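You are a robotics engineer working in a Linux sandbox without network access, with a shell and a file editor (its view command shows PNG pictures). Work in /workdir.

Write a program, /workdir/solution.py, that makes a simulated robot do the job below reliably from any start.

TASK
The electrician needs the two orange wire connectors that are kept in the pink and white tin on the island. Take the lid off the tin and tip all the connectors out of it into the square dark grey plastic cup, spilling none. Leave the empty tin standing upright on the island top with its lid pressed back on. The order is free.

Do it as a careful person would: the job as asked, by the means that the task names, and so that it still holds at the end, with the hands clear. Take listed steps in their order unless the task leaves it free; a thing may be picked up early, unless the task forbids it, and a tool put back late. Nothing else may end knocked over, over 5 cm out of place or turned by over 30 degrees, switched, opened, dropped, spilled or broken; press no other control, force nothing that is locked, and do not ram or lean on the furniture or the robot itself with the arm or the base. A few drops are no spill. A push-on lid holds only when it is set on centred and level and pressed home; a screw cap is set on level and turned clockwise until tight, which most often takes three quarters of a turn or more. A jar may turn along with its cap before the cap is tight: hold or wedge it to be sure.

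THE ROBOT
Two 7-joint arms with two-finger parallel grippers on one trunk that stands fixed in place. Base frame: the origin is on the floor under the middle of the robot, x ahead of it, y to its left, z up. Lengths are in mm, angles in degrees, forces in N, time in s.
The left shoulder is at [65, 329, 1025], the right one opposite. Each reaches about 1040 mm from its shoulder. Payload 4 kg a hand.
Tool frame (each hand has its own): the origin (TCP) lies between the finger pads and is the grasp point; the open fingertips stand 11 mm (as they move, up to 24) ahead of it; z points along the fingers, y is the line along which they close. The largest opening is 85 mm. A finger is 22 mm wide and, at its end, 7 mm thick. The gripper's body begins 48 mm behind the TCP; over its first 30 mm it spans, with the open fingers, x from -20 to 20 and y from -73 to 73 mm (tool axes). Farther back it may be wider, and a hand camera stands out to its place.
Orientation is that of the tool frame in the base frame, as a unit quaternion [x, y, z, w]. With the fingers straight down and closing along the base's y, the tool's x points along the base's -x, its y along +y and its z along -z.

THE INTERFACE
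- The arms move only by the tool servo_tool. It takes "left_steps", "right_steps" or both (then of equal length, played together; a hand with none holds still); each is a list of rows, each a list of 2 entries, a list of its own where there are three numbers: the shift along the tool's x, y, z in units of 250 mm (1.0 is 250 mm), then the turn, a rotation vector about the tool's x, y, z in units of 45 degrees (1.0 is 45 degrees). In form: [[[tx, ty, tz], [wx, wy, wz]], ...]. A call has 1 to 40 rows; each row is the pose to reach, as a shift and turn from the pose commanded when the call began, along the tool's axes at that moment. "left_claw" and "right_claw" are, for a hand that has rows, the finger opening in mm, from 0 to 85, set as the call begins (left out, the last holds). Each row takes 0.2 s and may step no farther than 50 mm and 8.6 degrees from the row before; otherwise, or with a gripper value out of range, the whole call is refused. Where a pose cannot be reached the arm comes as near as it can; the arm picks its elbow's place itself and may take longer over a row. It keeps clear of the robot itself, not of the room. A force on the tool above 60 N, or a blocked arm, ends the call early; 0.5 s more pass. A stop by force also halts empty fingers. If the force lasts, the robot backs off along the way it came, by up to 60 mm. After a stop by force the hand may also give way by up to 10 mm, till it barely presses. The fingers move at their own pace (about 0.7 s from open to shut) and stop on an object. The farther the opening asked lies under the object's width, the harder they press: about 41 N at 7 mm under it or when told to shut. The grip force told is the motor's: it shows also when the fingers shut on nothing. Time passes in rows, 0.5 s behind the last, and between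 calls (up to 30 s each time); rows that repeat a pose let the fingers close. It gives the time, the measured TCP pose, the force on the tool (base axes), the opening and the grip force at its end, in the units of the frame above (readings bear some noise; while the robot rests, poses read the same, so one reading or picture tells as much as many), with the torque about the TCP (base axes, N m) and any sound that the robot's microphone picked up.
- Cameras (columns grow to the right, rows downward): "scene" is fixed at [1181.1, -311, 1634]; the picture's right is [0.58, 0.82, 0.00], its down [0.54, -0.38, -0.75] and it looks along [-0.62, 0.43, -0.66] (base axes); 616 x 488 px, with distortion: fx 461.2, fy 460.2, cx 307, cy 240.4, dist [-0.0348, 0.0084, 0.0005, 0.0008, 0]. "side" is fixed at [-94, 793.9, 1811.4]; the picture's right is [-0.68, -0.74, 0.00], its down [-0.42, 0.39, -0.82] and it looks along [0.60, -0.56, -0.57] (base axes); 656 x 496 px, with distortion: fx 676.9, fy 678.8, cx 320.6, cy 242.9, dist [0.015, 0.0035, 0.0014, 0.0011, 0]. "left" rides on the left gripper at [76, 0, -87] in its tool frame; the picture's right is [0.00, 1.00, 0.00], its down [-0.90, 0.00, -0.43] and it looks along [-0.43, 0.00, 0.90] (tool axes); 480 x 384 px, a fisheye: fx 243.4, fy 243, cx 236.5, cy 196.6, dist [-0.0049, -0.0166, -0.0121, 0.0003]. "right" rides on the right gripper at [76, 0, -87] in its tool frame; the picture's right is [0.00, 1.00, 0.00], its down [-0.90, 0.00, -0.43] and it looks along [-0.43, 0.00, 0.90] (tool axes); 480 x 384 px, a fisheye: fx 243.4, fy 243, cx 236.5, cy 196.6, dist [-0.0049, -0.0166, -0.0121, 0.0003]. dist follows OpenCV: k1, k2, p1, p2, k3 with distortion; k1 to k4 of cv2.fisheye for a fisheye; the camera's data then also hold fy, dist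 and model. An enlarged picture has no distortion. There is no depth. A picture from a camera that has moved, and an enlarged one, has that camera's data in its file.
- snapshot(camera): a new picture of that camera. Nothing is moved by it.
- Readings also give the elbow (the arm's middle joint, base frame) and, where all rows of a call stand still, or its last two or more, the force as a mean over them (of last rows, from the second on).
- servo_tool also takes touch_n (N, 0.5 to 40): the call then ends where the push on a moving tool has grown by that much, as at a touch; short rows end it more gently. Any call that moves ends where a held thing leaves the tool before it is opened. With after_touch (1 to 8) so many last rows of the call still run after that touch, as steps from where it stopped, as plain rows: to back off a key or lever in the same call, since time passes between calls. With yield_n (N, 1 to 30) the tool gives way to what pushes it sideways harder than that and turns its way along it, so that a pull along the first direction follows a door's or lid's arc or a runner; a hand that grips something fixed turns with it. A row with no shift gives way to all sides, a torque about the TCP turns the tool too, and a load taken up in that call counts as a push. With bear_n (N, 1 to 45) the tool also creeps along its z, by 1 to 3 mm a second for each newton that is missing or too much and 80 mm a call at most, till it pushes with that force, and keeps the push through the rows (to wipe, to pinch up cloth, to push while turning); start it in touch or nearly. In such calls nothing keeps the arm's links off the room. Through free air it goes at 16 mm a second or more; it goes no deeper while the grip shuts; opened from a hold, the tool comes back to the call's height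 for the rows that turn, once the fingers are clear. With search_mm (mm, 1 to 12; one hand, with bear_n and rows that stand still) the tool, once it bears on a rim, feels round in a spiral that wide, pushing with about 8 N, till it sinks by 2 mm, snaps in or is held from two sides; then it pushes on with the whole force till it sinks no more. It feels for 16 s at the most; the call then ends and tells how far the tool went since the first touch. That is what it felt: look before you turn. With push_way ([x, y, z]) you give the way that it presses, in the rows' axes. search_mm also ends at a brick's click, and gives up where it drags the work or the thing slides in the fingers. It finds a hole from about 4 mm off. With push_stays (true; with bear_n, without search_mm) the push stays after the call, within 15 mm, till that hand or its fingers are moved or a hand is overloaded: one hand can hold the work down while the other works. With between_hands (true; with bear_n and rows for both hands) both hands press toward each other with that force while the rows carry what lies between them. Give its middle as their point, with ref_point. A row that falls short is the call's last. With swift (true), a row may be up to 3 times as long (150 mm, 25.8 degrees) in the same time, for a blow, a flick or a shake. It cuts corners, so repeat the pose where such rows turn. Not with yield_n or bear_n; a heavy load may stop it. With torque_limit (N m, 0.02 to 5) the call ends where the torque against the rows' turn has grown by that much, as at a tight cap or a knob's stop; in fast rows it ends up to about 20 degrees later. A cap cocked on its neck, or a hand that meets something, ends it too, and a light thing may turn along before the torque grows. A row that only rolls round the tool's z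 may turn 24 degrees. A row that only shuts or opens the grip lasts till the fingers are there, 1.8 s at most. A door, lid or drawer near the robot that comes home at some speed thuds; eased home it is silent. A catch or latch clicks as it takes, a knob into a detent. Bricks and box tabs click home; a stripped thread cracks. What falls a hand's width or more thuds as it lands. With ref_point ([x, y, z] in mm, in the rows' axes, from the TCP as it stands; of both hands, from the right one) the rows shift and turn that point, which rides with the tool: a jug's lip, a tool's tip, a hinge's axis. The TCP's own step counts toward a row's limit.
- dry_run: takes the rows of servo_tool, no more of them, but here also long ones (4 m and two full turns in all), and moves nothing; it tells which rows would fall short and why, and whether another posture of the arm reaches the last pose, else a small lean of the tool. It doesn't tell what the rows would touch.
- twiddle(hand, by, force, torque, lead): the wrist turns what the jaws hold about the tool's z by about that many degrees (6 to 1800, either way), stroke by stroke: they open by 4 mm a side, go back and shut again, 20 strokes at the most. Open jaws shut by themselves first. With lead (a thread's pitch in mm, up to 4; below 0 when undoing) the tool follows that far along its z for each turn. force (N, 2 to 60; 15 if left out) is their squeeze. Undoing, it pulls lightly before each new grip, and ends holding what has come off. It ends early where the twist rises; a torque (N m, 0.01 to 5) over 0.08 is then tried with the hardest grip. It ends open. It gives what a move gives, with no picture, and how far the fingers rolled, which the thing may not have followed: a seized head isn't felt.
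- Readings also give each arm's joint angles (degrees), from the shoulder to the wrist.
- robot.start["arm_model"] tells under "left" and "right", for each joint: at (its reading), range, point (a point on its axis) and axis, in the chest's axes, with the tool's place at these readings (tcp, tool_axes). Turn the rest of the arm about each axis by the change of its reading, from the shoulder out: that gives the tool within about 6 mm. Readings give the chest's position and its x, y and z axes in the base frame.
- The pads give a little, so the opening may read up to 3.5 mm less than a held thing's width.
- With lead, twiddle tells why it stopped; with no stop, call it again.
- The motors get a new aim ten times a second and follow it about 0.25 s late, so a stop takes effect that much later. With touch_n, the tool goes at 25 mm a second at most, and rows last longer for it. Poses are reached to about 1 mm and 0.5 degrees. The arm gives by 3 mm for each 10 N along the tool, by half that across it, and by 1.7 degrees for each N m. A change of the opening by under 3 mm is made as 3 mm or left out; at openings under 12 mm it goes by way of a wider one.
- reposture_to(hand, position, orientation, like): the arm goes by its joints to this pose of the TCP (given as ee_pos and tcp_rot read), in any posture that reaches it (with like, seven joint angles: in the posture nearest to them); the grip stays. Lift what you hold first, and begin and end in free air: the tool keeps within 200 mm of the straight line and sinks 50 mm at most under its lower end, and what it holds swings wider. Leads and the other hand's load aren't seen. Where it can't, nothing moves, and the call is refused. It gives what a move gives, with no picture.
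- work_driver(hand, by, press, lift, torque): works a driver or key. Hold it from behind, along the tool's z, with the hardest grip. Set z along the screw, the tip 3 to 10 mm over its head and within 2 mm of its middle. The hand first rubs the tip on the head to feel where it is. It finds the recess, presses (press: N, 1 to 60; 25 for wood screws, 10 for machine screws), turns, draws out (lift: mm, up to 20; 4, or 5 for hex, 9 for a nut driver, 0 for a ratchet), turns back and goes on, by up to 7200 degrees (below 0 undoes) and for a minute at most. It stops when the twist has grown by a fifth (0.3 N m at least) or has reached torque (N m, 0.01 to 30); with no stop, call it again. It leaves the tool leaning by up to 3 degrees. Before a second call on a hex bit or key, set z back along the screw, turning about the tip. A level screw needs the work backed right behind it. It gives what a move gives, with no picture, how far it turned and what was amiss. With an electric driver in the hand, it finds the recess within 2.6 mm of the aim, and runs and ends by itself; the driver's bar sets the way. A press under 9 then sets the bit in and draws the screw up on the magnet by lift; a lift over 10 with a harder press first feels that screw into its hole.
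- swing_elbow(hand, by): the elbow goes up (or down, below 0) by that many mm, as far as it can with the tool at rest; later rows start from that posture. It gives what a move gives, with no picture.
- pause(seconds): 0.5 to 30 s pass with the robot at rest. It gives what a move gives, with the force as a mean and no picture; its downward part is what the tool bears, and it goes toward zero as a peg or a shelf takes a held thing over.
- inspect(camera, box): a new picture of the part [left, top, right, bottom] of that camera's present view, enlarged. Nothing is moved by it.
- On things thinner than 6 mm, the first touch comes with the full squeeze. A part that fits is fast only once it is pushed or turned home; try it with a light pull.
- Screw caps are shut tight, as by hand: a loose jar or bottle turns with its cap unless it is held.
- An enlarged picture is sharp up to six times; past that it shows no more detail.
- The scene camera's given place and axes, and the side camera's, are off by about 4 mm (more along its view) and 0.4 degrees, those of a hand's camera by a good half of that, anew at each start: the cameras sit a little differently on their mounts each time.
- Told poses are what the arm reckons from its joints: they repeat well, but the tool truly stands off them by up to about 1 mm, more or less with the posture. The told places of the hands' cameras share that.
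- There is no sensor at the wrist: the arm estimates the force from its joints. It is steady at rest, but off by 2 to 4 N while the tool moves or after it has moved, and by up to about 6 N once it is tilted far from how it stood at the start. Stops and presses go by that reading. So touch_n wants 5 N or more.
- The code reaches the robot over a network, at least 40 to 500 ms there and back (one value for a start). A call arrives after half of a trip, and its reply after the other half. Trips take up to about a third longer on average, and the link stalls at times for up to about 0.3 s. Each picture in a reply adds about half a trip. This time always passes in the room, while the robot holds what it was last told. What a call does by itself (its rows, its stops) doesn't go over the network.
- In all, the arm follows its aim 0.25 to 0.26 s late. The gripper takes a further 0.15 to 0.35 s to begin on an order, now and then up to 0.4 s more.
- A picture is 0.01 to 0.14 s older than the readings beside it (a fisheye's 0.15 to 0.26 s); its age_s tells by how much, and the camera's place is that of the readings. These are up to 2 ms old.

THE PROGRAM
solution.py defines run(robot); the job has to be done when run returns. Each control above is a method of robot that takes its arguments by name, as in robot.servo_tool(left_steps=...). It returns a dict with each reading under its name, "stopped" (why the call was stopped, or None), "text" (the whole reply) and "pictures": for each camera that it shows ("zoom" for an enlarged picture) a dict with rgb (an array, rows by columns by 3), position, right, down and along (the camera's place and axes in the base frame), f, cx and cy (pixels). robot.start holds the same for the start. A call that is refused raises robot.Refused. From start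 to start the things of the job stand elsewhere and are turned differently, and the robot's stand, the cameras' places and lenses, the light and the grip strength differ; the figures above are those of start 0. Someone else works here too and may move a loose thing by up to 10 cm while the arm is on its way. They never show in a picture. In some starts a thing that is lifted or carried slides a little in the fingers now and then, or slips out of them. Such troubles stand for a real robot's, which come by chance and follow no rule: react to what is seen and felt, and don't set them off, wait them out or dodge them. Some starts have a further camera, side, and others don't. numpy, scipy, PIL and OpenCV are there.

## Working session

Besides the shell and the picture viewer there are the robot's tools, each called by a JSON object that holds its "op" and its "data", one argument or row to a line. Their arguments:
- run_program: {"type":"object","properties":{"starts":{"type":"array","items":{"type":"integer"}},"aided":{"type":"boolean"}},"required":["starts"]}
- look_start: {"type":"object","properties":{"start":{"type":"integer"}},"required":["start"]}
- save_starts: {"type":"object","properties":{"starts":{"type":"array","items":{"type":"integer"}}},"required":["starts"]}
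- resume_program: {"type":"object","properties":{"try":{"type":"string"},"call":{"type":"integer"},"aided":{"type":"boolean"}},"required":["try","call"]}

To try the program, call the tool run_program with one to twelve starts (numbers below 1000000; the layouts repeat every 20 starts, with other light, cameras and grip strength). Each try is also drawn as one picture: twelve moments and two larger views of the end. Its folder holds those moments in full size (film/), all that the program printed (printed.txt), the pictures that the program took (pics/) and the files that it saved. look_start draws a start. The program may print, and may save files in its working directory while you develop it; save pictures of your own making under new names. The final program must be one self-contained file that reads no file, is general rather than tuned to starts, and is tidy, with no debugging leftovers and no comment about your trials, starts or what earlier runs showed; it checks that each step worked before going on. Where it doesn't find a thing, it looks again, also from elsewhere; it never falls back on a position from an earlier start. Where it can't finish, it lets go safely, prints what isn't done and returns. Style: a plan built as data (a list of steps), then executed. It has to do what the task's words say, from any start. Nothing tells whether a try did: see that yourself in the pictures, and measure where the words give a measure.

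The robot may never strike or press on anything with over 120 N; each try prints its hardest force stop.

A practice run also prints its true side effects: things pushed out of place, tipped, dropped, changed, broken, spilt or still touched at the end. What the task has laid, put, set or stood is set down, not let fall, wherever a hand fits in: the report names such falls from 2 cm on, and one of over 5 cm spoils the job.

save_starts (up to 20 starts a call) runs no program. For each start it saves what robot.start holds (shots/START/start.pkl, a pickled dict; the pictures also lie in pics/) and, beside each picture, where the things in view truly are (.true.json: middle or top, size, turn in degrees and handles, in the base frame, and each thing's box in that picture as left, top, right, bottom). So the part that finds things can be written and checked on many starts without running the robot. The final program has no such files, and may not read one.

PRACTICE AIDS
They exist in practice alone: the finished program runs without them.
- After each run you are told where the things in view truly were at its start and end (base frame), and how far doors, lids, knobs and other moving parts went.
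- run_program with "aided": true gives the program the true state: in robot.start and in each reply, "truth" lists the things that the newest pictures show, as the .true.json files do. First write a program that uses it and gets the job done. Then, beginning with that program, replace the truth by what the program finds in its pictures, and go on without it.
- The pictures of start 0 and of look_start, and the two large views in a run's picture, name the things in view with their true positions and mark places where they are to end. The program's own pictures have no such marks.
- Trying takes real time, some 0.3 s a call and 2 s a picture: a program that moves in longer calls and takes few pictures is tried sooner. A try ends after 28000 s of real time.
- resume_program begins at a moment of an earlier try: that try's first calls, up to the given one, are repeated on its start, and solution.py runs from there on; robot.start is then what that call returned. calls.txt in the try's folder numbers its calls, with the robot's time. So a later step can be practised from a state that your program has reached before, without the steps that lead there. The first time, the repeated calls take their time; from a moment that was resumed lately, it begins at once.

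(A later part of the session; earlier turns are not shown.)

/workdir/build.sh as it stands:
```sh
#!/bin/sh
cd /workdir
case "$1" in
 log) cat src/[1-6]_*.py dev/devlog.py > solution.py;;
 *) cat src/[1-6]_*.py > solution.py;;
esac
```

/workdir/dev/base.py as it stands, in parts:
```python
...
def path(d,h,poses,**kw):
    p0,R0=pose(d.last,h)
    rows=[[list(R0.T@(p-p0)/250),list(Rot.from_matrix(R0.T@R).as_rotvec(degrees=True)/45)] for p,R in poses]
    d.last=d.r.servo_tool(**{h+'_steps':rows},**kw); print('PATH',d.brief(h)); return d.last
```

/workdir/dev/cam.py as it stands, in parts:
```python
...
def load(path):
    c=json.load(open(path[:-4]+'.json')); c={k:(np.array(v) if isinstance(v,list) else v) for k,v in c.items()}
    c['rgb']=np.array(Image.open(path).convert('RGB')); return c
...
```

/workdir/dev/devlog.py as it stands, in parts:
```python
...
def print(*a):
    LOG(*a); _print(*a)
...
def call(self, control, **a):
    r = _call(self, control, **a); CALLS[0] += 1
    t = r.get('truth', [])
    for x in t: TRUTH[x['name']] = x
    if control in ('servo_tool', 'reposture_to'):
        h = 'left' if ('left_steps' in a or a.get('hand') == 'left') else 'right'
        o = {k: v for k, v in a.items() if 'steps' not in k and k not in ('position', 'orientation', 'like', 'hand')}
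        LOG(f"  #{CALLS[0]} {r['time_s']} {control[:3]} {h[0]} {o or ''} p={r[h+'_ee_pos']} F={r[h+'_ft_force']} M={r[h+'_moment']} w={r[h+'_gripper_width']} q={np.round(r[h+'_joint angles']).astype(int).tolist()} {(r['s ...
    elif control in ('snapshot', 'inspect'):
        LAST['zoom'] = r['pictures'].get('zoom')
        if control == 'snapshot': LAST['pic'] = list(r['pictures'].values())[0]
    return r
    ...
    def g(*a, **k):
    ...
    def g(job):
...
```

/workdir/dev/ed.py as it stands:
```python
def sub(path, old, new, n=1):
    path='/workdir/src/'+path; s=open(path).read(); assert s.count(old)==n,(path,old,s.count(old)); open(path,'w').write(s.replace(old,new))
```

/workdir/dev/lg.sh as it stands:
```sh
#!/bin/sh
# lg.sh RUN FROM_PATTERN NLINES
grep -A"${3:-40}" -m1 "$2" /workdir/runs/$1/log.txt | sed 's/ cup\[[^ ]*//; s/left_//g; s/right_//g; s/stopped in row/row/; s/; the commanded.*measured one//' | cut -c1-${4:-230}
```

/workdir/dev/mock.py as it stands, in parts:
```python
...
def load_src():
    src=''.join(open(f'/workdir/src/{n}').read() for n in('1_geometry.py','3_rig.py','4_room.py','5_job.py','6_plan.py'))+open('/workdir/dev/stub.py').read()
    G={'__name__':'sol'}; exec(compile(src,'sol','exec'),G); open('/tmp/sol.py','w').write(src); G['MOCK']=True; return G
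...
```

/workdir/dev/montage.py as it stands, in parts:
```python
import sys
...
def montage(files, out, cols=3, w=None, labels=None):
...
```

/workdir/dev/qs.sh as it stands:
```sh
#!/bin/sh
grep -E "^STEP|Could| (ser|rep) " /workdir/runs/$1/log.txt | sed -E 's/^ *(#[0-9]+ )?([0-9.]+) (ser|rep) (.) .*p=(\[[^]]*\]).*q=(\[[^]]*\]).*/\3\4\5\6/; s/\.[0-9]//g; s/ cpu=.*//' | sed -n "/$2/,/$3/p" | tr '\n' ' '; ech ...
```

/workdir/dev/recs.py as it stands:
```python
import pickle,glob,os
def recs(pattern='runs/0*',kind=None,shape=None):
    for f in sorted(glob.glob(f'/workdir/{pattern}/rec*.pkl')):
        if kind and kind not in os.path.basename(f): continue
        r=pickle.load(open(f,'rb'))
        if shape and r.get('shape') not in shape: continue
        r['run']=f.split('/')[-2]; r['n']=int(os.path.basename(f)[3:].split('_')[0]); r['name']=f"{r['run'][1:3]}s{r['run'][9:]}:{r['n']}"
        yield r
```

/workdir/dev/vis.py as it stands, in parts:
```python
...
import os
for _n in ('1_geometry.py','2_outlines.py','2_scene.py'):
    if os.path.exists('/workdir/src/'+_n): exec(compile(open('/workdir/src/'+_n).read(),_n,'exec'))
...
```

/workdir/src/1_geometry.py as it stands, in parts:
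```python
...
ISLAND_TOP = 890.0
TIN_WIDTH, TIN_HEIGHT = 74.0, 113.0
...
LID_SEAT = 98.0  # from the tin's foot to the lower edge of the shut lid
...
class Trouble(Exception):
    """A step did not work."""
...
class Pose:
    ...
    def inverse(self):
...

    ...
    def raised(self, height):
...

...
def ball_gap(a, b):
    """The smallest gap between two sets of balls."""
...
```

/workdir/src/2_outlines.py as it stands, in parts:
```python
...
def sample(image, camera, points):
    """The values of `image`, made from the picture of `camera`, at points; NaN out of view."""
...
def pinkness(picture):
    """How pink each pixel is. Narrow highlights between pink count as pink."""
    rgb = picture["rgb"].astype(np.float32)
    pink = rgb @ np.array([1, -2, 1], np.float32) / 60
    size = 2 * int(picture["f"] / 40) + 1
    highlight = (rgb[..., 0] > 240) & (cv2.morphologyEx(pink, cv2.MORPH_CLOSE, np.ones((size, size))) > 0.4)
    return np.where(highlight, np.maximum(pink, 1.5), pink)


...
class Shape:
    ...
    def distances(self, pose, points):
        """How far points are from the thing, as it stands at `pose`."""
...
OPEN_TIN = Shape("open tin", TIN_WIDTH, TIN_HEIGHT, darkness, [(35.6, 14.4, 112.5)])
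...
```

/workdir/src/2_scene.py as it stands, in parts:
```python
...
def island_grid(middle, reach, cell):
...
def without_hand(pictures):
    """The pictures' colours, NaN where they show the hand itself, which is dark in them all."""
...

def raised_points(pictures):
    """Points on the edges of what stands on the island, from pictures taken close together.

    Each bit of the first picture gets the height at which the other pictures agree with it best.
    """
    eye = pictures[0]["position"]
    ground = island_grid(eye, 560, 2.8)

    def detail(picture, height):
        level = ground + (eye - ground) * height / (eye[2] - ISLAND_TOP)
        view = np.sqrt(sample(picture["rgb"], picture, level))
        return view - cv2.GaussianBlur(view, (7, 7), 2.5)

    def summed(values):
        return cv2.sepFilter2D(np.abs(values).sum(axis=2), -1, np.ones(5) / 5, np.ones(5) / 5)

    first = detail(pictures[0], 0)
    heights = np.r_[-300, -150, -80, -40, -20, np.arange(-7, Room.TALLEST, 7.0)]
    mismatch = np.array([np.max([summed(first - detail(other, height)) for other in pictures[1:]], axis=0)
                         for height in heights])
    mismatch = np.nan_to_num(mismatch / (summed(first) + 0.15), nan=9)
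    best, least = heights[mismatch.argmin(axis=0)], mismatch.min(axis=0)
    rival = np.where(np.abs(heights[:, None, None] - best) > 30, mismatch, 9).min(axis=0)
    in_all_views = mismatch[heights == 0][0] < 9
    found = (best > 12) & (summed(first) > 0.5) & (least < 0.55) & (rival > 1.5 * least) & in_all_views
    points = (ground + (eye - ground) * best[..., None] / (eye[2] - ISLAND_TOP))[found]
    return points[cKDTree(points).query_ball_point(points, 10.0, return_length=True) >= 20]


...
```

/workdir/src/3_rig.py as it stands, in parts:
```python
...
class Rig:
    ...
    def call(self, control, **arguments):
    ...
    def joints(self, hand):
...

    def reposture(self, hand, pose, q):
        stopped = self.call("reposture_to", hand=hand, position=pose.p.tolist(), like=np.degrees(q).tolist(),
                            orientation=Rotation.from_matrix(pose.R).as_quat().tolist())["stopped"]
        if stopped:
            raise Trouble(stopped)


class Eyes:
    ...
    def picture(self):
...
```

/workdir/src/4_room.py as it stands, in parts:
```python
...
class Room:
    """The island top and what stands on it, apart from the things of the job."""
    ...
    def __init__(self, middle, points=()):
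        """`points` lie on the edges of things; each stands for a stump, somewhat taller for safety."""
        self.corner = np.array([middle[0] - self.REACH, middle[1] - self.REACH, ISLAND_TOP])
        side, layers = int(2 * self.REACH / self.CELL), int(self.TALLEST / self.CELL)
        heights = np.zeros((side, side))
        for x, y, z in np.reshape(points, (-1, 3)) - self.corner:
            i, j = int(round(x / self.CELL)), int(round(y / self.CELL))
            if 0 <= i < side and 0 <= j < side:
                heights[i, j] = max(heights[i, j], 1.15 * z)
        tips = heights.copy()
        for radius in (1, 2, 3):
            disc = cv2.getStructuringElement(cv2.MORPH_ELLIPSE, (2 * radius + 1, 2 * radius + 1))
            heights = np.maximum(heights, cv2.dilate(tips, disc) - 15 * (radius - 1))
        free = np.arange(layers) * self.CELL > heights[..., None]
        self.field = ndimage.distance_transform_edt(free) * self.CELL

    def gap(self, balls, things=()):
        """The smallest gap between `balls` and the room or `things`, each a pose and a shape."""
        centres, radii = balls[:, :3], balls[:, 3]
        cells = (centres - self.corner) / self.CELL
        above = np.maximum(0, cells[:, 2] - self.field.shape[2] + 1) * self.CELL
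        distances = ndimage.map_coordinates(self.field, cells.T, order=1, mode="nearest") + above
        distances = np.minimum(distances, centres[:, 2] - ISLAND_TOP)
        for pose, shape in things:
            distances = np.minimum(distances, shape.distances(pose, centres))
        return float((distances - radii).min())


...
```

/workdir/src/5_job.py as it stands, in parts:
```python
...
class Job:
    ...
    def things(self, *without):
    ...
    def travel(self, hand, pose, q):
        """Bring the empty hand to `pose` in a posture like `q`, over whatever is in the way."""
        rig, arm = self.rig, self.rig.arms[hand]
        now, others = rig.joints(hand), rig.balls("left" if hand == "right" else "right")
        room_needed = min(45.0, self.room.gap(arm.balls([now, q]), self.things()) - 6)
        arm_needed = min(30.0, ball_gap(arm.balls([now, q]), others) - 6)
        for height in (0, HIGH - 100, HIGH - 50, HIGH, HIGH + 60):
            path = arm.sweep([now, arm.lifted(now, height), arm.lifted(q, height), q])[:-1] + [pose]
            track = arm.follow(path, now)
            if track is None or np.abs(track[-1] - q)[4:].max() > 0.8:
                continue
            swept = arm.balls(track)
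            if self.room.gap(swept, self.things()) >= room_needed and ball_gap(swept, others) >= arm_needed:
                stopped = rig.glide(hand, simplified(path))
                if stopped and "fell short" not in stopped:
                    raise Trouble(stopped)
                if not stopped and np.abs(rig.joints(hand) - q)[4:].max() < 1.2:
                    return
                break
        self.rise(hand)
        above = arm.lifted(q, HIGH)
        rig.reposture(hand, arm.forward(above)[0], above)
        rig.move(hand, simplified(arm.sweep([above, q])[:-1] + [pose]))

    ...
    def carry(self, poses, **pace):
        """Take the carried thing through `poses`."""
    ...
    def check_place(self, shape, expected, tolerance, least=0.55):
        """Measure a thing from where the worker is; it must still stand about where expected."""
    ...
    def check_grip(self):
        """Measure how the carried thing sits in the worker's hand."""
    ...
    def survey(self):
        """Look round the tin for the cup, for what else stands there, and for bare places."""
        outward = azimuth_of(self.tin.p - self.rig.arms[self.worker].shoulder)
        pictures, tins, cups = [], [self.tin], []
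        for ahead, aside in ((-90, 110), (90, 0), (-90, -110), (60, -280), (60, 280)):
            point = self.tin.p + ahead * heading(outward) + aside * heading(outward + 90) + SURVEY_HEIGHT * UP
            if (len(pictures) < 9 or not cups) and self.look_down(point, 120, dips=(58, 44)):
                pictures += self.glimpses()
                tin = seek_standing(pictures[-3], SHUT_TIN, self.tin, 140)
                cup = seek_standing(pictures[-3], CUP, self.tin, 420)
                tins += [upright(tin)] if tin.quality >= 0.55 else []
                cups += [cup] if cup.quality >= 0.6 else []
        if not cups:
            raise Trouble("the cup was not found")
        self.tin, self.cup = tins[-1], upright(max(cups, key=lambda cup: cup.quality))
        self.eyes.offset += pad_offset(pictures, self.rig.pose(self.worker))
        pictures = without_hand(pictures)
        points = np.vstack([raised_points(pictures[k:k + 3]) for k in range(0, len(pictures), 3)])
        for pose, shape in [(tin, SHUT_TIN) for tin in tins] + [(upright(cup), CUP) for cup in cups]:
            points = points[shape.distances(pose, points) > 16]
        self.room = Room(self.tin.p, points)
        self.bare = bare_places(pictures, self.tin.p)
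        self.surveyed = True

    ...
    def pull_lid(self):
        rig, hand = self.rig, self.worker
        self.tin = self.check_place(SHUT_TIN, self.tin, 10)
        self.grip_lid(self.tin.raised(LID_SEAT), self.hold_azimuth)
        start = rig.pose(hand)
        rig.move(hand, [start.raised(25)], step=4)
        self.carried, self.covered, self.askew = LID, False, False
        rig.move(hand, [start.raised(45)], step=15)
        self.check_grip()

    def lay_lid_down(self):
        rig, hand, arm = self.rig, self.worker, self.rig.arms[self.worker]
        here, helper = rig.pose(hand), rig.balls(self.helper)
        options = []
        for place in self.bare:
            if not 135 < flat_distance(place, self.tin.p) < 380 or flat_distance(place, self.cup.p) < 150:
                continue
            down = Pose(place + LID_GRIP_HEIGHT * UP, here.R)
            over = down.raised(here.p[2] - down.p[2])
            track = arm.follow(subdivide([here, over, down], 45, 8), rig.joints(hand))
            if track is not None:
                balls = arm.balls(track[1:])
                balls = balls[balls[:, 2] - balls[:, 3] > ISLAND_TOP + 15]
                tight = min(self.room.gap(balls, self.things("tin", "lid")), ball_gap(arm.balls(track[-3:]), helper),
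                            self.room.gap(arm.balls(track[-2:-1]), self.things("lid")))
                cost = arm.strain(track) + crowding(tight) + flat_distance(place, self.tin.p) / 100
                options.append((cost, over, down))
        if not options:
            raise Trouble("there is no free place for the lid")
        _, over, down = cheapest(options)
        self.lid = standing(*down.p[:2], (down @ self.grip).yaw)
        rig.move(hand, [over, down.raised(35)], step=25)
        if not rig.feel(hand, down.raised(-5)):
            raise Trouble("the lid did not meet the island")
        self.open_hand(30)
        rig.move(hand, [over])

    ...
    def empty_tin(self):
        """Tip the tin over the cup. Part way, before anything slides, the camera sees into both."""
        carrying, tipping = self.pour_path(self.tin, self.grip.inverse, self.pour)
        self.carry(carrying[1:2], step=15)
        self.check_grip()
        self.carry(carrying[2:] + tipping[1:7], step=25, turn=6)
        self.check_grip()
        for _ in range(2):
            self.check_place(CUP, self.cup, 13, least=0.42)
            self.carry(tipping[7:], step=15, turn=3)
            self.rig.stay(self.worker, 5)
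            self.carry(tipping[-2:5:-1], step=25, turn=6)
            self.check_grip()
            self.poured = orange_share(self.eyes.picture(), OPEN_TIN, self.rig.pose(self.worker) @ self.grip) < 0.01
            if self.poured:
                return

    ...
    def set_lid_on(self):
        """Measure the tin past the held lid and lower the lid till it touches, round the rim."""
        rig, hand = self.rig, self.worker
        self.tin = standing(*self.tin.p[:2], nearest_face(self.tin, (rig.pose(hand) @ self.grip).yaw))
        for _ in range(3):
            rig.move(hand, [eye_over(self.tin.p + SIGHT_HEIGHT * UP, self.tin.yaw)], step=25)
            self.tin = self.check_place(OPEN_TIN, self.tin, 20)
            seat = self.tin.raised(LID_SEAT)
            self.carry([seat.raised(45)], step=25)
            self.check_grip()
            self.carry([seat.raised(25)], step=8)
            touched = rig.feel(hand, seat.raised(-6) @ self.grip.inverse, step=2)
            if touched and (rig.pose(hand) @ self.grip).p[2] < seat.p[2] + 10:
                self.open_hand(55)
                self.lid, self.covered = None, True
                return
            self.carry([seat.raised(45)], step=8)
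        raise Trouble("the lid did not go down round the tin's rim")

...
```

```bash
cd /workdir/dev && python - <<'E'
from ed import sub
sub('2_outlines.py','''    """How pink each pixel is. Narrow highlights between pink count as pink."""
    rgb = picture["rgb"].astype(np.float32)
    pink = rgb @ np.array([1, -2, 1], np.float32) / 60
    size = 2 * int(picture["f"] / 40) + 1
    highlight = (rgb[..., 0] > 240) & (cv2.morphologyEx(pink, cv2.MORPH_CLOSE, np.ones((size, size))) > 0.4)
    return np.where(highlight, np.maximum(pink, 1.5), pink)
''','''    """How pink each pixel is. Narrow highlights take the value of what lies on both their sides."""
    rgb = picture["rgb"].astype(np.float32)
    pink = rgb @ np.array([1, -2, 1], np.float32) / 60
    size = 2 * int(picture["f"] / 40) + 1
    lack = cv2.morphologyEx(pink, cv2.MORPH_BLACKHAT, np.ones((size, size)))
    return np.minimum(1.2, pink + lack * np.clip((rgb[..., 0] - 150) / 50, 0, 1))
''')
sub('3_rig.py','''    def reposture(self''','''    def lift_elbow(self, hand):
        """The elbow drifts sideways as the hand moves; this puts it back on top."""
        if abs(self.joints(hand)[2]) > 0.25:
            self.call("swing_elbow", hand=hand, by=250)

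    def reposture(self''')
sub('5_job.py','''        now, others = rig.joints(hand), rig.balls("left" if hand == "right" else "right")
''','''        rig.lift_elbow(hand)
        now, others = rig.joints(hand), rig.balls("left" if hand == "right" else "right")
''')
sub('5_job.py','''                if not stopped and np.abs(rig.joints(hand) - q)[4:].max() < 1.2:
''','''                rig.lift_elbow(hand)
                if not stopped and np.abs(rig.joints(hand) - q).max() < 0.9:
''')
sub('4_room.py','''        free = np.arange(layers) * self.CELL > heights[..., None]
''','''        free = np.arange(layers) * self.CELL >= heights[..., None]
        free[0, 0, 0] = False
''')
sub('4_room.py','''    def gap(self, balls, things=()):
        """The smallest gap between `balls` and the room or `things`, each a pose and a shape."""''','''    def gap(self, balls, things=(), floor=ISLAND_TOP):
        """The smallest gap between `balls` and the room, the `floor` or `things`, each a pose and a shape."""''')
sub('4_room.py','centres[:, 2] - ISLAND_TOP)','centres[:, 2] - floor)')
sub('5_job.py','''                balls = arm.balls(track[1:])
                balls = balls[balls[:, 2] - balls[:, 3] > ISLAND_TOP + 15]
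                tight = min(self.room.gap(balls, self.things("tin", "lid")), ball_gap(arm.balls(track[-3:]), helper),
                            self.room.gap(arm.balls(track[-2:-1]), self.things("lid")))
''','''                way, lowering = arm.balls(track), arm.balls(track[-3:])
                tight = min(self.room.gap(way, self.things("tin", "lid"), floor=0), ball_gap(lowering, helper),
                            self.room.gap(lowering, self.things("lid"), floor=0))
''')
sub('5_job.py','''        self.carry(carrying[1:2], step=15)
        self.check_grip()
''','''        self.carry(carrying[1:2], step=15)
        self.check_grip()
        if self.grip.inverse.p[2] > TIN_HEIGHT - 30:
            raise Trouble("the tin has slid too far down in the fingers")
''')
sub('5_job.py','''            self.tin = self.check_place(OPEN_TIN, self.tin, 20)
            seat = self.tin.raised(LID_SEAT)
            self.carry([seat.raised(45)], step=25)
            self.check_grip()
            self.carry([seat.raised(25)], step=8)
''','''            self.check_grip()
            self.tin = self.check_place(OPEN_TIN, self.tin, 20)
            seat = self.tin.raised(LID_SEAT)
            self.carry([seat.raised(45), seat.raised(28)], step=20)
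''')
E
cd ..; sed -i "s/if control in ('servo_tool', 'reposture_to'):/if control in ('servo_tool', 'reposture_to', 'swing_elbow'):/" dev/devlog.py; sed -i 's/(ser|rep)/(ser|rep|swi)/g' dev/qs.sh; python dev/t11.py | tail -8; ./build.sh log; python -c "import solution"
```

```text
12 [[7, 198, 713], [7, 713, 203], [2, 713], [7, 203]]
13 [[14, 134], [14, 134], [10], [26, 134]]
14 [[5, 169, 224], [5, 224, 154], [4, 224, 154], [28, 197]]
15 [[10, 649, 994], [16, 158], [10], [16, 158]]
16 [[2, 821, 809], [2, 821, 809], [2, 821, 809], [22]]
17 [[7], [7], [7, 118], [16]]
18 [[2, 949, 938], [2, 949, 938], [2, 113, 949], [20, 169]]
19 [[5, 212], [11], [1, 6], [11]]
```

{"op": "run_program", "data": {
  "starts": [100,101,105,116,112,109],
  "aided": true
}}

```text
start 100: the program ran to its end; ended at 245 s after 131 calls; force stops 0; side effects: none; picture: runs/012_start100/film.png
truly, at the start (base frame, mm): tea tin middle [581.0, 210.0, 946.0], turned 90.0 degrees; parts cup middle [719.0, 301.0, 932.0], turned 9.0 degrees; island top top [1000.0, 0.0, 890.0], turned 90.0 degrees; lid middle [581.0, 210.0, 997.0], turned 90.0 degrees; fitting list middle [575.0, -95.0, 893.0], its own corners [[662.0, 58.0, 893.0], [448.0, 28.0, 893.0], [487.0, -248.0, 893.0], [701.0, -218.0, 893.0]], 100% lying open; clipboard middle [577.0, -113.0, 896.0], turned -172.0 degrees; first clipboard clip middle [597.0, -254.0, 908.0], turned to -0.0 degrees (shut 0.0, open 30.0)
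truly, at the end (base frame, mm): tea tin middle [584.0, 211.0, 946.0], turned 90.0 degrees; parts cup middle [719.0, 301.0, 932.0], turned 9.0 degrees; wire connector middle [704.0, 316.0, 906.0], turned -109.0 degrees; island top top [1000.0, 0.0, 890.0], turned 90.0 degrees; lid middle [584.0, 211.0, 997.0], turned 90.0 degrees; glue bottle middle [688.0, 428.0, 982.0], turned 55.0 degrees; first clipboard clip middle [597.0, -254.0, 908.0], turned to -0.0 degrees (shut 0.0, open 30.0); clipboard middle [577.0, -113.0, 896.0], turned -172.0 degrees; fitting list middle [575.0, -95.0, 893.0], its own corners [[662.0, 58.0, 893.0], [448.0, 28.0, 893.0], [487.0, -248.0, 893.0], [701.0, -218.0, 893.0]], 100% lying open; tape measure middle [793.0, 439.0, 929.0], turned 80.0 degrees; island pan unit upper drawer middle [648.0, 273.0, 775.0], slid to 0.0 (shut 0.0, open 454.0)
truly, parts that move: first clipboard clip turns from 0 (shut) to 30 (open) degrees: -0 at the start, -0 to -0 on the way, -0 at the end; island pan unit upper drawer slides from 0 (shut) to 454 (open) mm: 0 at the start, 0 to 0 on the way, 0 at the end; yellow tape measure hook slides from 0 (shut) to 75 (open) mm: -0 at the start, -0 to -0 on the way, -0 at the end; island pan unit centre drawer slides from 0 (shut) to 454 (open) mm: 0 at the start, 0 to 0 on the way, 0 at the end; island linen unit upper drawer slides from 0 (shut) to 454 (open) mm: 0 at the start, 0 to 0 on the way, 0 at the end; red tape measure hook slides from 0 (shut) to 75 (open) mm: -0 at the start, -0 to -0 on the way, -0 at the end
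Done: the connectors are in the cup and the empty tin stands shut.

start 101: the program ran to its end; ended at 279 s after 138 calls; force stops 0; side effects: none; picture: runs/012_start101/film.png
truly, at the start (base frame, mm): tea tin middle [630.0, 202.0, 946.0], turned 90.0 degrees; parts cup middle [814.0, 169.0, 932.0], turned 46.0 degrees; island top top [1000.0, -50.0, 890.0], turned 90.0 degrees; fitting list middle [575.0, -145.0, 893.0], its own corners [[662.0, 8.0, 893.0], [448.0, -22.0, 893.0], [487.0, -298.0, 893.0], [701.0, -268.0, 893.0]], 100% lying open; clipboard middle [577.0, -163.0, 896.0], turned -172.0 degrees; lid middle [630.0, 202.0, 997.0], turned 90.0 degrees
truly, at the end (base frame, mm): tea tin middle [630.0, 204.0, 946.0], turned 90.0 degrees; parts cup middle [814.0, 169.0, 932.0], turned 46.0 degrees; wire connector middle [847.0, 175.0, 900.0], turned 176.0 degrees; wire connector middle [794.0, 193.0, 900.0], turned -88.0 degrees; island top top [1000.0, -50.0, 890.0], turned 90.0 degrees; lid middle [630.0, 204.0, 997.0], turned 90.0 degrees; glue bottle middle [688.0, 378.0, 982.0], turned 55.0 degrees; first clipboard clip middle [597.0, -304.0, 908.0], turned to -0.0 degrees (shut 0.0, open 30.0); tape measure middle [793.0, 389.0, 929.0], turned 80.0 degrees; clipboard middle [577.0, -163.0, 896.0], turned -172.0 degrees; fitting list middle [575.0, -145.0, 893.0], its own corners [[662.0, 8.0, 893.0], [448.0, -22.0, 893.0], [487.0, -298.0, 893.0], [701.0, -268.0, 893.0]], 100% lying open; island pan unit upper drawer middle [648.0, 223.0, 775.0], slid to 0.0 (shut 0.0, open 454.0)
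truly, parts that move: first clipboard clip turns from 0 (shut) to 30 (open) degrees: -0 at the start, -0 to -0 on the way, -0 at the end; island pan unit upper drawer slides from 0 (shut) to 454 (open) mm: 0 at the start, 0 to 0 on the way, 0 at the end; yellow tape measure hook slides from 0 (shut) to 75 (open) mm: -0 at the start, -0 to -0 on the way, -0 at the end; island pan unit centre drawer slides from 0 (shut) to 454 (open) mm: 0 at the start, 0 to 0 on the way, 0 at the end; island linen unit upper drawer slides from 0 (shut) to 454 (open) mm: 0 at the start, 0 to 0 on the way, 0 at the end
Done: the connectors are in the cup and the empty tin stands shut.

start 105: the program ran to its end; ended at 247 s after 138 calls; force stops 0; side effects: none; picture: runs/012_start105/film.png
truly, at the start (base frame, mm): tea tin middle [630.0, 302.0, 946.0], turned 90.0 degrees; parts cup middle [780.0, 180.0, 932.0], turned -141.0 degrees; island top top [1000.0, 0.0, 890.0], turned 90.0 degrees; fitting list middle [575.0, -95.0, 893.0], its own corners [[662.0, 58.0, 893.0], [448.0, 28.0, 893.0], [487.0, -248.0, 893.0], [701.0, -218.0, 893.0]], 100% lying open; clipboard middle [577.0, -113.0, 896.0], turned -172.0 degrees; lid middle [630.0, 302.0, 997.0], turned 90.0 degrees; first clipboard clip middle [597.0, -254.0, 908.0], turned to -0.0 degrees (shut 0.0, open 30.0)
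truly, at the end (base frame, mm): tea tin middle [631.0, 303.0, 946.0], turned 91.0 degrees; parts cup middle [780.0, 180.0, 932.0], turned -141.0 degrees; wire connector middle [753.0, 157.0, 900.0], turned -108.0 degrees; island top top [1000.0, 0.0, 890.0], turned 90.0 degrees; lid middle [631.0, 303.0, 997.0], turned 91.0 degrees; glue bottle middle [688.0, 428.0, 982.0], turned 55.0 degrees; first clipboard clip middle [597.0, -254.0, 908.0], turned to -0.0 degrees (shut 0.0, open 30.0); tape measure middle [793.0, 439.0, 929.0], turned 80.0 degrees; clipboard middle [577.0, -113.0, 896.0], turned -172.0 degrees; fitting list middle [575.0, -95.0, 893.0], its own corners [[662.0, 58.0, 893.0], [448.0, 28.0, 893.0], [487.0, -248.0, 893.0], [701.0, -218.0, 893.0]], 100% lying open; red tape measure hook middle [797.0, 460.0, 901.0], slid to -0.0 (shut 0.0, open 75.0); island pan unit upper drawer middle [648.0, 273.0, 775.0], slid to 0.0 (shut 0.0, open 454.0)
truly, parts that move: first clipboard clip turns from 0 (shut) to 30 (open) degrees: -0 at the start, -0 to -0 on the way, -0 at the end; red tape measure hook slides from 0 (shut) to 75 (open) mm: -0 at the start, -0 to -0 on the way, -0 at the end; island pan unit upper drawer slides from 0 (shut) to 454 (open) mm: 0 at the start, 0 to 0 on the way, 0 at the end; island pan unit centre drawer slides from 0 (shut) to 454 (open) mm: 0 at the start, 0 to 0 on the way, 0 at the end; island linen unit upper drawer slides from 0 (shut) to 454 (open) mm: 0 at the start, 0 to 0 on the way, 0 at the end
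Done: the connectors are in the cup and the empty tin stands shut.

start 116: the program ran to its end; ended at 239 s after 134 calls; force stops 0; side effects: none; picture: runs/012_start116/film.png
truly, at the start (base frame, mm): tea tin middle [630.0, 226.0, 946.0], turned 90.0 degrees; parts cup middle [781.0, 249.0, 932.0], turned -75.0 degrees; island top top [1000.0, -50.0, 890.0], turned 90.0 degrees; lid middle [630.0, 226.0, 997.0], turned 90.0 degrees; fitting list middle [575.0, -145.0, 893.0], its own corners [[662.0, 8.0, 893.0], [448.0, -22.0, 893.0], [487.0, -298.0, 893.0], [701.0, -268.0, 893.0]], 100% lying open; clipboard middle [577.0, -163.0, 896.0], turned -172.0 degrees
truly, at the end (base frame, mm): tea tin middle [631.0, 227.0, 946.0], turned 91.0 degrees; parts cup middle [781.0, 249.0, 932.0], turned -75.0 degrees; wire connector middle [776.0, 273.0, 900.0], turned 36.0 degrees; wire connector middle [799.0, 280.0, 900.0], turned -61.0 degrees; island top top [1000.0, -50.0, 890.0], turned 90.0 degrees; lid middle [631.0, 227.0, 997.0], turned 91.0 degrees; glue bottle middle [688.0, 377.0, 982.0], turned 55.0 degrees; first clipboard clip middle [597.0, -304.0, 908.0], turned to -0.0 degrees (shut 0.0, open 30.0); clipboard middle [577.0, -163.0, 896.0], turned -172.0 degrees; tape measure middle [793.0, 389.0, 929.0], turned 80.0 degrees; fitting list middle [575.0, -145.0, 893.0], its own corners [[662.0, 8.0, 893.0], [448.0, -22.0, 893.0], [487.0, -298.0, 893.0], [701.0, -268.0, 893.0]], 100% lying open; red tape measure hook middle [797.0, 410.0, 901.0], slid to -0.0 (shut 0.0, open 75.0); island pan unit upper drawer middle [648.0, 222.0, 775.0], slid to 0.0 (shut 0.0, open 454.0)
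truly, parts that move: first clipboard clip turns from 0 (shut) to 30 (open) degrees: -0 at the start, -0 to -0 on the way, -0 at the end; red tape measure hook slides from 0 (shut) to 75 (open) mm: -0 at the start, -0 to -0 on the way, -0 at the end; island pan unit upper drawer slides from 0 (shut) to 454 (open) mm: 0 at the start, 0 to 0 on the way, 0 at the end; island pan unit centre drawer slides from 0 (shut) to 454 (open) mm: 0 at the start, 0 to 0 on the way, 0 at the end
Done: the connectors are in the cup and the empty tin stands shut.

start 112: the program ran to its end; ended at 239 s after 136 calls; force stops 0; side effects: none; picture: runs/012_start112/film.png
truly, at the start (base frame, mm): tea tin middle [630.0, 109.0, 946.0], turned 90.0 degrees; parts cup middle [884.0, 121.0, 932.0], turned -118.0 degrees; island top top [1000.0, -50.0, 890.0], turned 90.0 degrees; lid middle [630.0, 109.0, 997.0], turned 90.0 degrees; fitting list middle [575.0, -145.0, 893.0], its own corners [[662.0, 8.0, 893.0], [448.0, -22.0, 893.0], [487.0, -298.0, 893.0], [701.0, -268.0, 893.0]], 100% lying open; clipboard middle [577.0, -163.0, 896.0], turned -172.0 degrees; first clipboard clip middle [597.0, -304.0, 908.0], turned to -0.0 degrees (shut 0.0, open 30.0)
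truly, at the end (base frame, mm): tea tin middle [634.0, 109.0, 946.0], turned 89.0 degrees; parts cup middle [884.0, 121.0, 932.0], turned -118.0 degrees; wire connector middle [876.0, 90.0, 900.0], turned -55.0 degrees; wire connector middle [856.0, 142.0, 900.0], turned -40.0 degrees; island top top [1000.0, -50.0, 890.0], turned 90.0 degrees; lid middle [634.0, 109.0, 997.0], turned 89.0 degrees; first clipboard clip middle [597.0, -304.0, 908.0], turned to -0.0 degrees (shut 0.0, open 30.0); glue bottle middle [688.0, 377.0, 982.0], turned 55.0 degrees; clipboard middle [577.0, -163.0, 896.0], turned -172.0 degrees; fitting list middle [575.0, -145.0, 893.0], its own corners [[662.0, 8.0, 893.0], [448.0, -22.0, 893.0], [487.0, -298.0, 893.0], [701.0, -268.0, 893.0]], 100% lying open; tape measure middle [793.0, 389.0, 929.0], turned 80.0 degrees; island pan unit upper drawer middle [648.0, 222.0, 775.0], slid to 0.0 (shut 0.0, open 454.0)
truly, parts that move: first clipboard clip turns from 0 (shut) to 30 (open) degrees: -0 at the start, -0 to -0 on the way, -0 at the end; red tape measure hook slides from 0 (shut) to 75 (open) mm: -0 at the start, -0 to -0 on the way, -0 at the end; island pan unit upper drawer slides from 0 (shut) to 454 (open) mm: 0 at the start, 0 to 0 on the way, 0 at the end; yellow tape measure hook slides from 0 (shut) to 75 (open) mm: -0 at the start, -0 to -0 on the way, -0 at the end; island cutlery unit upper drawer slides from 0 (shut) to 454 (open) mm: 0 at the start, 0 to 0 on the way, 0 at the end; island pan unit centre drawer slides from 0 (shut) to 454 (open) mm: 0 at the start, 0 to 0 on the way, 0 at the end
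Done: the connectors are in the cup and the empty tin stands shut.

start 109: the program ran to its end; ended at 233 s after 141 calls; force stops 0; side effects: none; picture: runs/012_start109/film.png
truly, at the start (base frame, mm): tea tin middle [593.0, 160.0, 946.0], turned 90.0 degrees; parts cup middle [840.0, 34.0, 932.0], turned -19.0 degrees; island top top [1000.0, -50.0, 890.0], turned 90.0 degrees; lid middle [593.0, 160.0, 997.0], turned 90.0 degrees; fitting list middle [575.0, -145.0, 893.0], its own corners [[662.0, 8.0, 893.0], [448.0, -22.0, 893.0], [487.0, -298.0, 893.0], [701.0, -268.0, 893.0]], 100% lying open; clipboard middle [577.0, -163.0, 896.0], turned -172.0 degrees
truly, at the end (base frame, mm): tea tin middle [593.0, 161.0, 946.0], turned 91.0 degrees; parts cup middle [840.0, 34.0, 932.0], turned -19.0 degrees; island top top [1000.0, -50.0, 890.0], turned 90.0 degrees; lid middle [593.0, 161.0, 997.0], turned 91.0 degrees; glue bottle middle [688.0, 378.0, 982.0], turned 55.0 degrees; first clipboard clip middle [597.0, -304.0, 908.0], turned to -0.0 degrees (shut 0.0, open 30.0); clipboard middle [577.0, -163.0, 896.0], turned -172.0 degrees; fitting list middle [575.0, -145.0, 893.0], its own corners [[662.0, 8.0, 893.0], [448.0, -22.0, 893.0], [487.0, -298.0, 893.0], [701.0, -268.0, 893.0]], 100% lying open; tape measure middle [793.0, 389.0, 929.0], turned 80.0 degrees; island pan unit upper drawer middle [648.0, 223.0, 775.0], slid to 0.0 (shut 0.0, open 454.0)
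truly, parts that move: first clipboard clip turns from 0 (shut) to 30 (open) degrees: -0 at the start, -0 to -0 on the way, -0 at the end; red tape measure hook slides from 0 (shut) to 75 (open) mm: -0 at the start, -0 to -0 on the way, -0 at the end; island pan unit upper drawer slides from 0 (shut) to 454 (open) mm: 0 at the start, 0 to 0 on the way, 0 at the end; yellow tape measure hook slides from 0 (shut) to 75 (open) mm: -0 at the start, -0 to -0 on the way, -0 at the end; island pan unit centre drawer slides from 0 (shut) to 454 (open) mm: 0 at the start, 0 to 0 on the way, 0 at the end; island linen unit upper drawer slides from 0 (shut) to 454 (open) mm: 0 at the start, 0 to 0 on the way, 0 at the end
Done: the connectors are in the cup and the empty tin stands shut.
```

```bash
cd /workdir && cat > dev/summ.py <<'E'
import sys,glob,re,json,numpy as np
for d in sorted(glob.glob(f'/workdir/runs/{sys.argv[1]}*')):
    L=open(d+'/log.txt').read(); out=[d.split('/')[-1]]
    q={}
    for m in re.finditer(r'locate ([a-z ]+): .* q=([\d.]+)',L): q[m[1]]=min(q.get(m[1],1),float(m[2]))
    out.append('q '+' '.join(f'{k[:2]}{v*100:.0f}' for k,v in q.items()))
    out.append('pad '+','.join(re.findall(r'pad_offset: (\S+)',L)))
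    out.append('cost '+' '.join(a[:3]+b for a,b in re.findall(r'(steady_tin|lay_lid_down|take_lid|pour) cost (\S+)',L)))
    out.append('rep%d'%L.count(' rep ')); out.append('none%d'%L.count('NONE'))
    out.append('or '+','.join(re.findall(r'orange_share: (\S+)',L)))
    ch=[(m[1][:2],json.loads(m[2])) for m in re.finditer(r'in_hand ([a-z ]+): change=(\S+)',L)]
    out.append('slides '+' '.join(f'{n}{np.round(c).astype(int).tolist()}'.replace(' ','') for n,c in ch if np.abs(c).max()>4.5))
    step=''; ev=[]
    for l in L.split('\n'):
        if l.startswith('STEP'): step=l.split()[1]
        m=re.search(r'q=\[[^]]*\] (.*?) ([a-z,]*) \|',l)
        if m:
            z=re.search(r'p=\[[^,]*,[^,]*,([^]]*)\]',l)[1]
            if m[2]: ev.append(f'{step[:5]}:{m[2]}')
            if m[1] and ('as much as' not in m[1] or step not in('lay_lid_down','stand_tin','press_lid')): ev.append(f'{step[:7]}@{z}' + ('' if 'as much as' in m[1] else '!'+m[1][28:70]))
        if l.startswith(('Could','While','Not done','The tin')): ev.append('**'+l.split(': ')[-1][:50])
    print(' | '.join(out)); print('     ',' '.join(ev))
E
python dev/summ.py 012; dev/lg.sh 012_start101 "STEP empty_tin" 8 260
```

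```text
012_start100 | q sh98 cu67 op97 li98 | pad 3.13 | cost ste-1.3 lay3.8 pou7.1 tak0.8 | rep0 | none0 | or 0.0,0.027 | slides op[10,-1,0]
      pull_:pop empty:thud,thud set_lid@1001.5 press:snap
012_start101 | q sh98 cu67 op98 li100 | pad -0.77 | cost ste-1.4 lay4.3 pou59.5 tak2.6 | rep0 | none0 | or 0.0,0.0579 | slides 
      pull_:pop empty:thud set_lid@1001.5 press:snap
012_start105 | q sh98 cu75 op95 li100 | pad -0.1 | cost ste13.4 lay5.7 pou1.0 tak1.7 | rep0 | none0 | or 0.0,0.0441 | slides 
      pull_:pop empty:thud,thud set_lid@1002.2 press:snap
012_start109 | q sh97 cu65 op75 li100 | pad 0.47 | cost ste-1.3 lay2.4 pou0.4 tak0.7 | rep0 | none0 | or 0.0,0.0268 | slides 
      pull_:pop set_lid@1001.9 press:snap
012_start112 | q sh97 cu68 op98 li100 | pad 1.52 | cost ste0.7 lay1.6 pou3.1 tak0.3 | rep0 | none0 | or 0.0,0.0443 | slides li[0,0,5]
      pull_:pop empty:thud,thud set_lid@1002.1 press:snap
012_start116 | q sh95 cu70 op97 li100 | pad 0.41 | cost ste-1.4 lay1.4 pou6.9 tak0.3 | rep0 | none0 | or 0.0,0.0819 | slides li[1,1,6] li[0,0,5]
      pull_:pop set_lid@1002.2 press:snap
STEP empty_tin cpu=16
  #80 161.6 ser l  p=[630.0,213.4,1075.3] F=[0.1,-0.3,-2.4] M=[0.16,-0.2,-0.01] w=73.6 q=[-24,45,-22,63,-41,85,105]   | tin[630,203,1075]y90t0 tor[642,203,1035]y90t0 tor[618,203,1035]y90t0 lid[554,409,899]y90t0
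   rec13 in_hand open tin: change=[1.0,0.6,-0.8] [-0.0,-0.5,-0.0] tool_in_thing=[-13.0,0.7,56.2]
  #82 168.9 ser l  p=[775.2,85.4,1084.0] F=[0.8,1.0,-2.6] M=[-0.06,0.05,-0.21] w=73.6 q=[25,40,28,56,-43,57,-39]   | tin[784,86,1077]y-174t60 tor[777,69,1028]y-100t61 tor[787,64,1033]y-164t77
   rec14 in_hand open tin: change=[0.3,1.0,0.3] [-0.0,0.6,0.0] tool_in_thing=[-13.8,-0.3,55.7]
   rec15 locate cup: [815.7,170.5,889.6] y-134.1 q=0.67 moved=[-0.7,1.3] err=[1.7,1.5] -0.1
  #85 177.9 ser l  p=[810.3,159.9,1077.2] F=[0.2,2.0,-3.5] M=[0.1,-0.21,-0.33] w=73.6 q=[-2,47,1,94,-135,64,1]  thud | tin[822,154,1073]y159t140 tor[847,175,900]y176t98 tor[794,193,900]y-88t98 lid[554,409,899]y90t0
  #86 179.8 ser l  p=[810.2,159.7,1077.4] F=[0.2,1.9,-3.4] M=[0.09,-0.2,-0.32] w=73.6 q=[-2,47,1,94,-135,64,0]   | tin[822,154,1073]y159t140 tor[847,175,900]y176t98 tor[794,193,900]y-88t98 lid[554,409,899]y90t0
  #87 184.5 ser l  p=[774.7,83.9,1086.1] F=[0.9,1.8,-1.6] M=[-0.02,0.09,-0.23] w=73.6 q=[24,40,26,56,-40,57,-41]   | tin[785,84,1077]y-173t60 tor[847,175,900]y176t98 tor[794,193,900]y-88t98
```

```bash
cd /workdir && cat > dev/room.py <<'E'
from vis import *
import warnings; warnings.simplefilter('ignore')
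ims=[];lab=[]
for d in sorted(sum([glob.glob('/workdir/runs/'+a+'*') for a in sys.argv[1:]],[])):
    P,T=pickle.load(open(d+'/survey.pkl','rb')); pts,B,mid,cup=pickle.load(open(d+'/room.pkl','rb')); P=without_hand(P)
    im=np.nan_to_num(np.nanmedian([sample(p['rgb'],p,island_grid(mid,440,2)) for p in P],axis=0)).astype(np.uint8)
    px=lambda p:(int((p[1]-mid[1]+440)/2),int((p[0]-mid[0]+440)/2))
    for p in B: cv2.circle(im,px(p),1,(0,0,0),-1)
    for p in pts[np.argsort(pts[:,2])]:
        c=cv2.applyColorMap(np.uint8([[min(255,(p[2]-890)/240*255)]]),cv2.COLORMAP_JET)[0,0][::-1]
        cv2.circle(im,px(p),2,tuple(map(int,c)),-1)
    ims.append(im[::-1,::-1].copy()); lab.append(f"{d[14:]} top {pts[:,2].max():.0f}")
montage(ims,'/workdir/dev/m1.png',min(4,len(ims)),400,lab)
E
python dev/room.py 012 011_start107 011_start101; grep -E "in_hand|pour cost" runs/012_start100/log.txt
```

```text
   rec7 in_hand lid: change=[1.0,0.4,0.8] [0.0,0.7,-0.0] tool_in_thing=[-0.4,-0.4,11.0]
   pour cost 7.1 face -1 dip 25.0 az 47 side 1 h 1020.0
   rec12 in_hand open tin: change=[-1.3,0.8,1.0] [-0.0,0.4,0.0] tool_in_thing=[-8.2,-0.1,55.1]
   rec13 in_hand open tin: change=[-0.1,0.3,-0.2] [0.0,-0.1,0.1] tool_in_thing=[-8.0,-0.3,55.3]
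   rec14 in_hand open tin: change=[2.5,-0.0,0.4] [-0.0,-0.4,-0.0] tool_in_thing=[-10.2,-0.3,55.0]
   rec16 in_hand open tin: change=[10.1,-0.9,-0.4] [0.0,-3.5,-0.0] tool_in_thing=[-16.9,0.6,56.5]
   rec17 in_hand open tin: change=[-2.2,0.7,-3.8] [0.1,1.8,0.0] tool_in_thing=[-16.6,-0.0,59.7]
   rec22 in_hand lid: change=[0.8,0.7,0.8] [0.1,0.0,0.0] tool_in_thing=[-0.7,-0.5,11.3]
   rec23 in_hand lid: change=[-0.3,-0.3,0.3] [0.1,-0.1,-0.0] tool_in_thing=[-0.3,-0.2,11.0]
   rec24 in_hand lid: change=[0.2,0.5,-0.3] [0.0,-0.1,0.0] tool_in_thing=[-0.6,-0.7,11.2]
```

View /workdir/dev/m1.png

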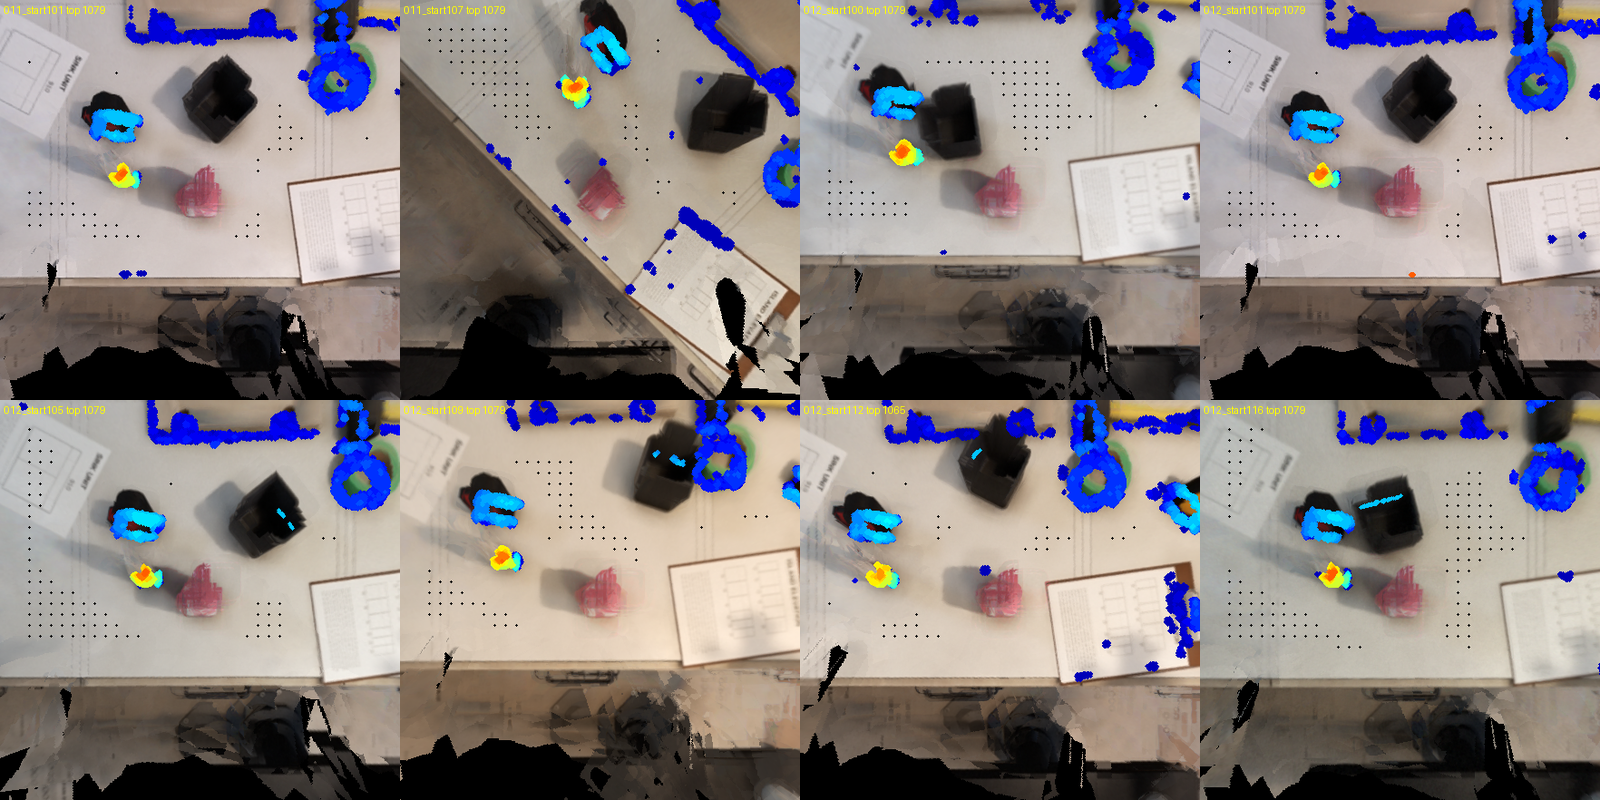

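```bash
cd /workdir/dev && python - <<'E'
from ed import sub
sub('2_scene.py','''    points = (ground + (eye - ground) * best[..., None] / (eye[2] - ISLAND_TOP))[found]
    return points[cKDTree(points).query_ball_point(points, 10.0, return_length=True) >= 20]
''','''    return without_strays((ground + (eye - ground) * best[..., None] / (eye[2] - ISLAND_TOP))[found], 10.0, 20)
''')
sub('2_scene.py','''def raised_points(''','''def without_strays(points, radius, neighbours):
    return points[cKDTree(points).query_ball_point(points, radius, return_length=True) >= neighbours]


def raised_points(''')
sub('5_job.py','''            points = points[shape.distances(pose, points) > 16]
        self.room = Room(self.tin.p, points)
''','''            points = points[shape.distances(pose, points) > 0.21 * shape.width]
        self.room = Room(self.tin.p, without_strays(points, 28.0, 80))
''')
E
cd ..; python - <<'E'
import sys; sys.path.insert(0,'dev')
from vis import *
for d in sorted(glob.glob('runs/01[12]*')):
    pts,B,mid,cup=pickle.load(open(d+'/room.pkl','rb')); k=without_strays(pts,28.,80); T=pickle.load(open(d+'/survey.pkl','rb'))[1]; g=T['glue bottle']['centre']
    n=np.hypot(*(k[:,:2]-g[:2]).T)<35
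    print(d,len(pts),len(k),'bottle',n.sum(),k[n,2].max().round(),'other top',k[~n&(np.hypot(*(k[:,:2]-mid[:2]).T)<380),2].max().round())
E
./build.sh log; python -c "import solution"
```

```text
runs/011_start100 12335 11907 bottle 2030 1079.0 other top 1002.0
runs/011_start101 14647 14068 bottle 1046 1079.0 other top 995.0
runs/011_start105 12496 11560 bottle 915 1086.0 other top 995.0
runs/011_start107 15269 14375 bottle 2070 1079.0 other top 1009.0
runs/012_start100 11771 11240 bottle 2031 1079.0 other top 1002.0
runs/012_start101 16662 15579 bottle 1031 1079.0 other top 995.0
runs/012_start105 14560 13674 bottle 958 1079.0 other top 988.0
runs/012_start109 11479 11031 bottle 1603 1079.0 other top 988.0
runs/012_start112 15537 14805 bottle 1137 1065.0 other top 995.0
runs/012_start116 10006 9264 bottle 973 1079.0 other top 988.0
```

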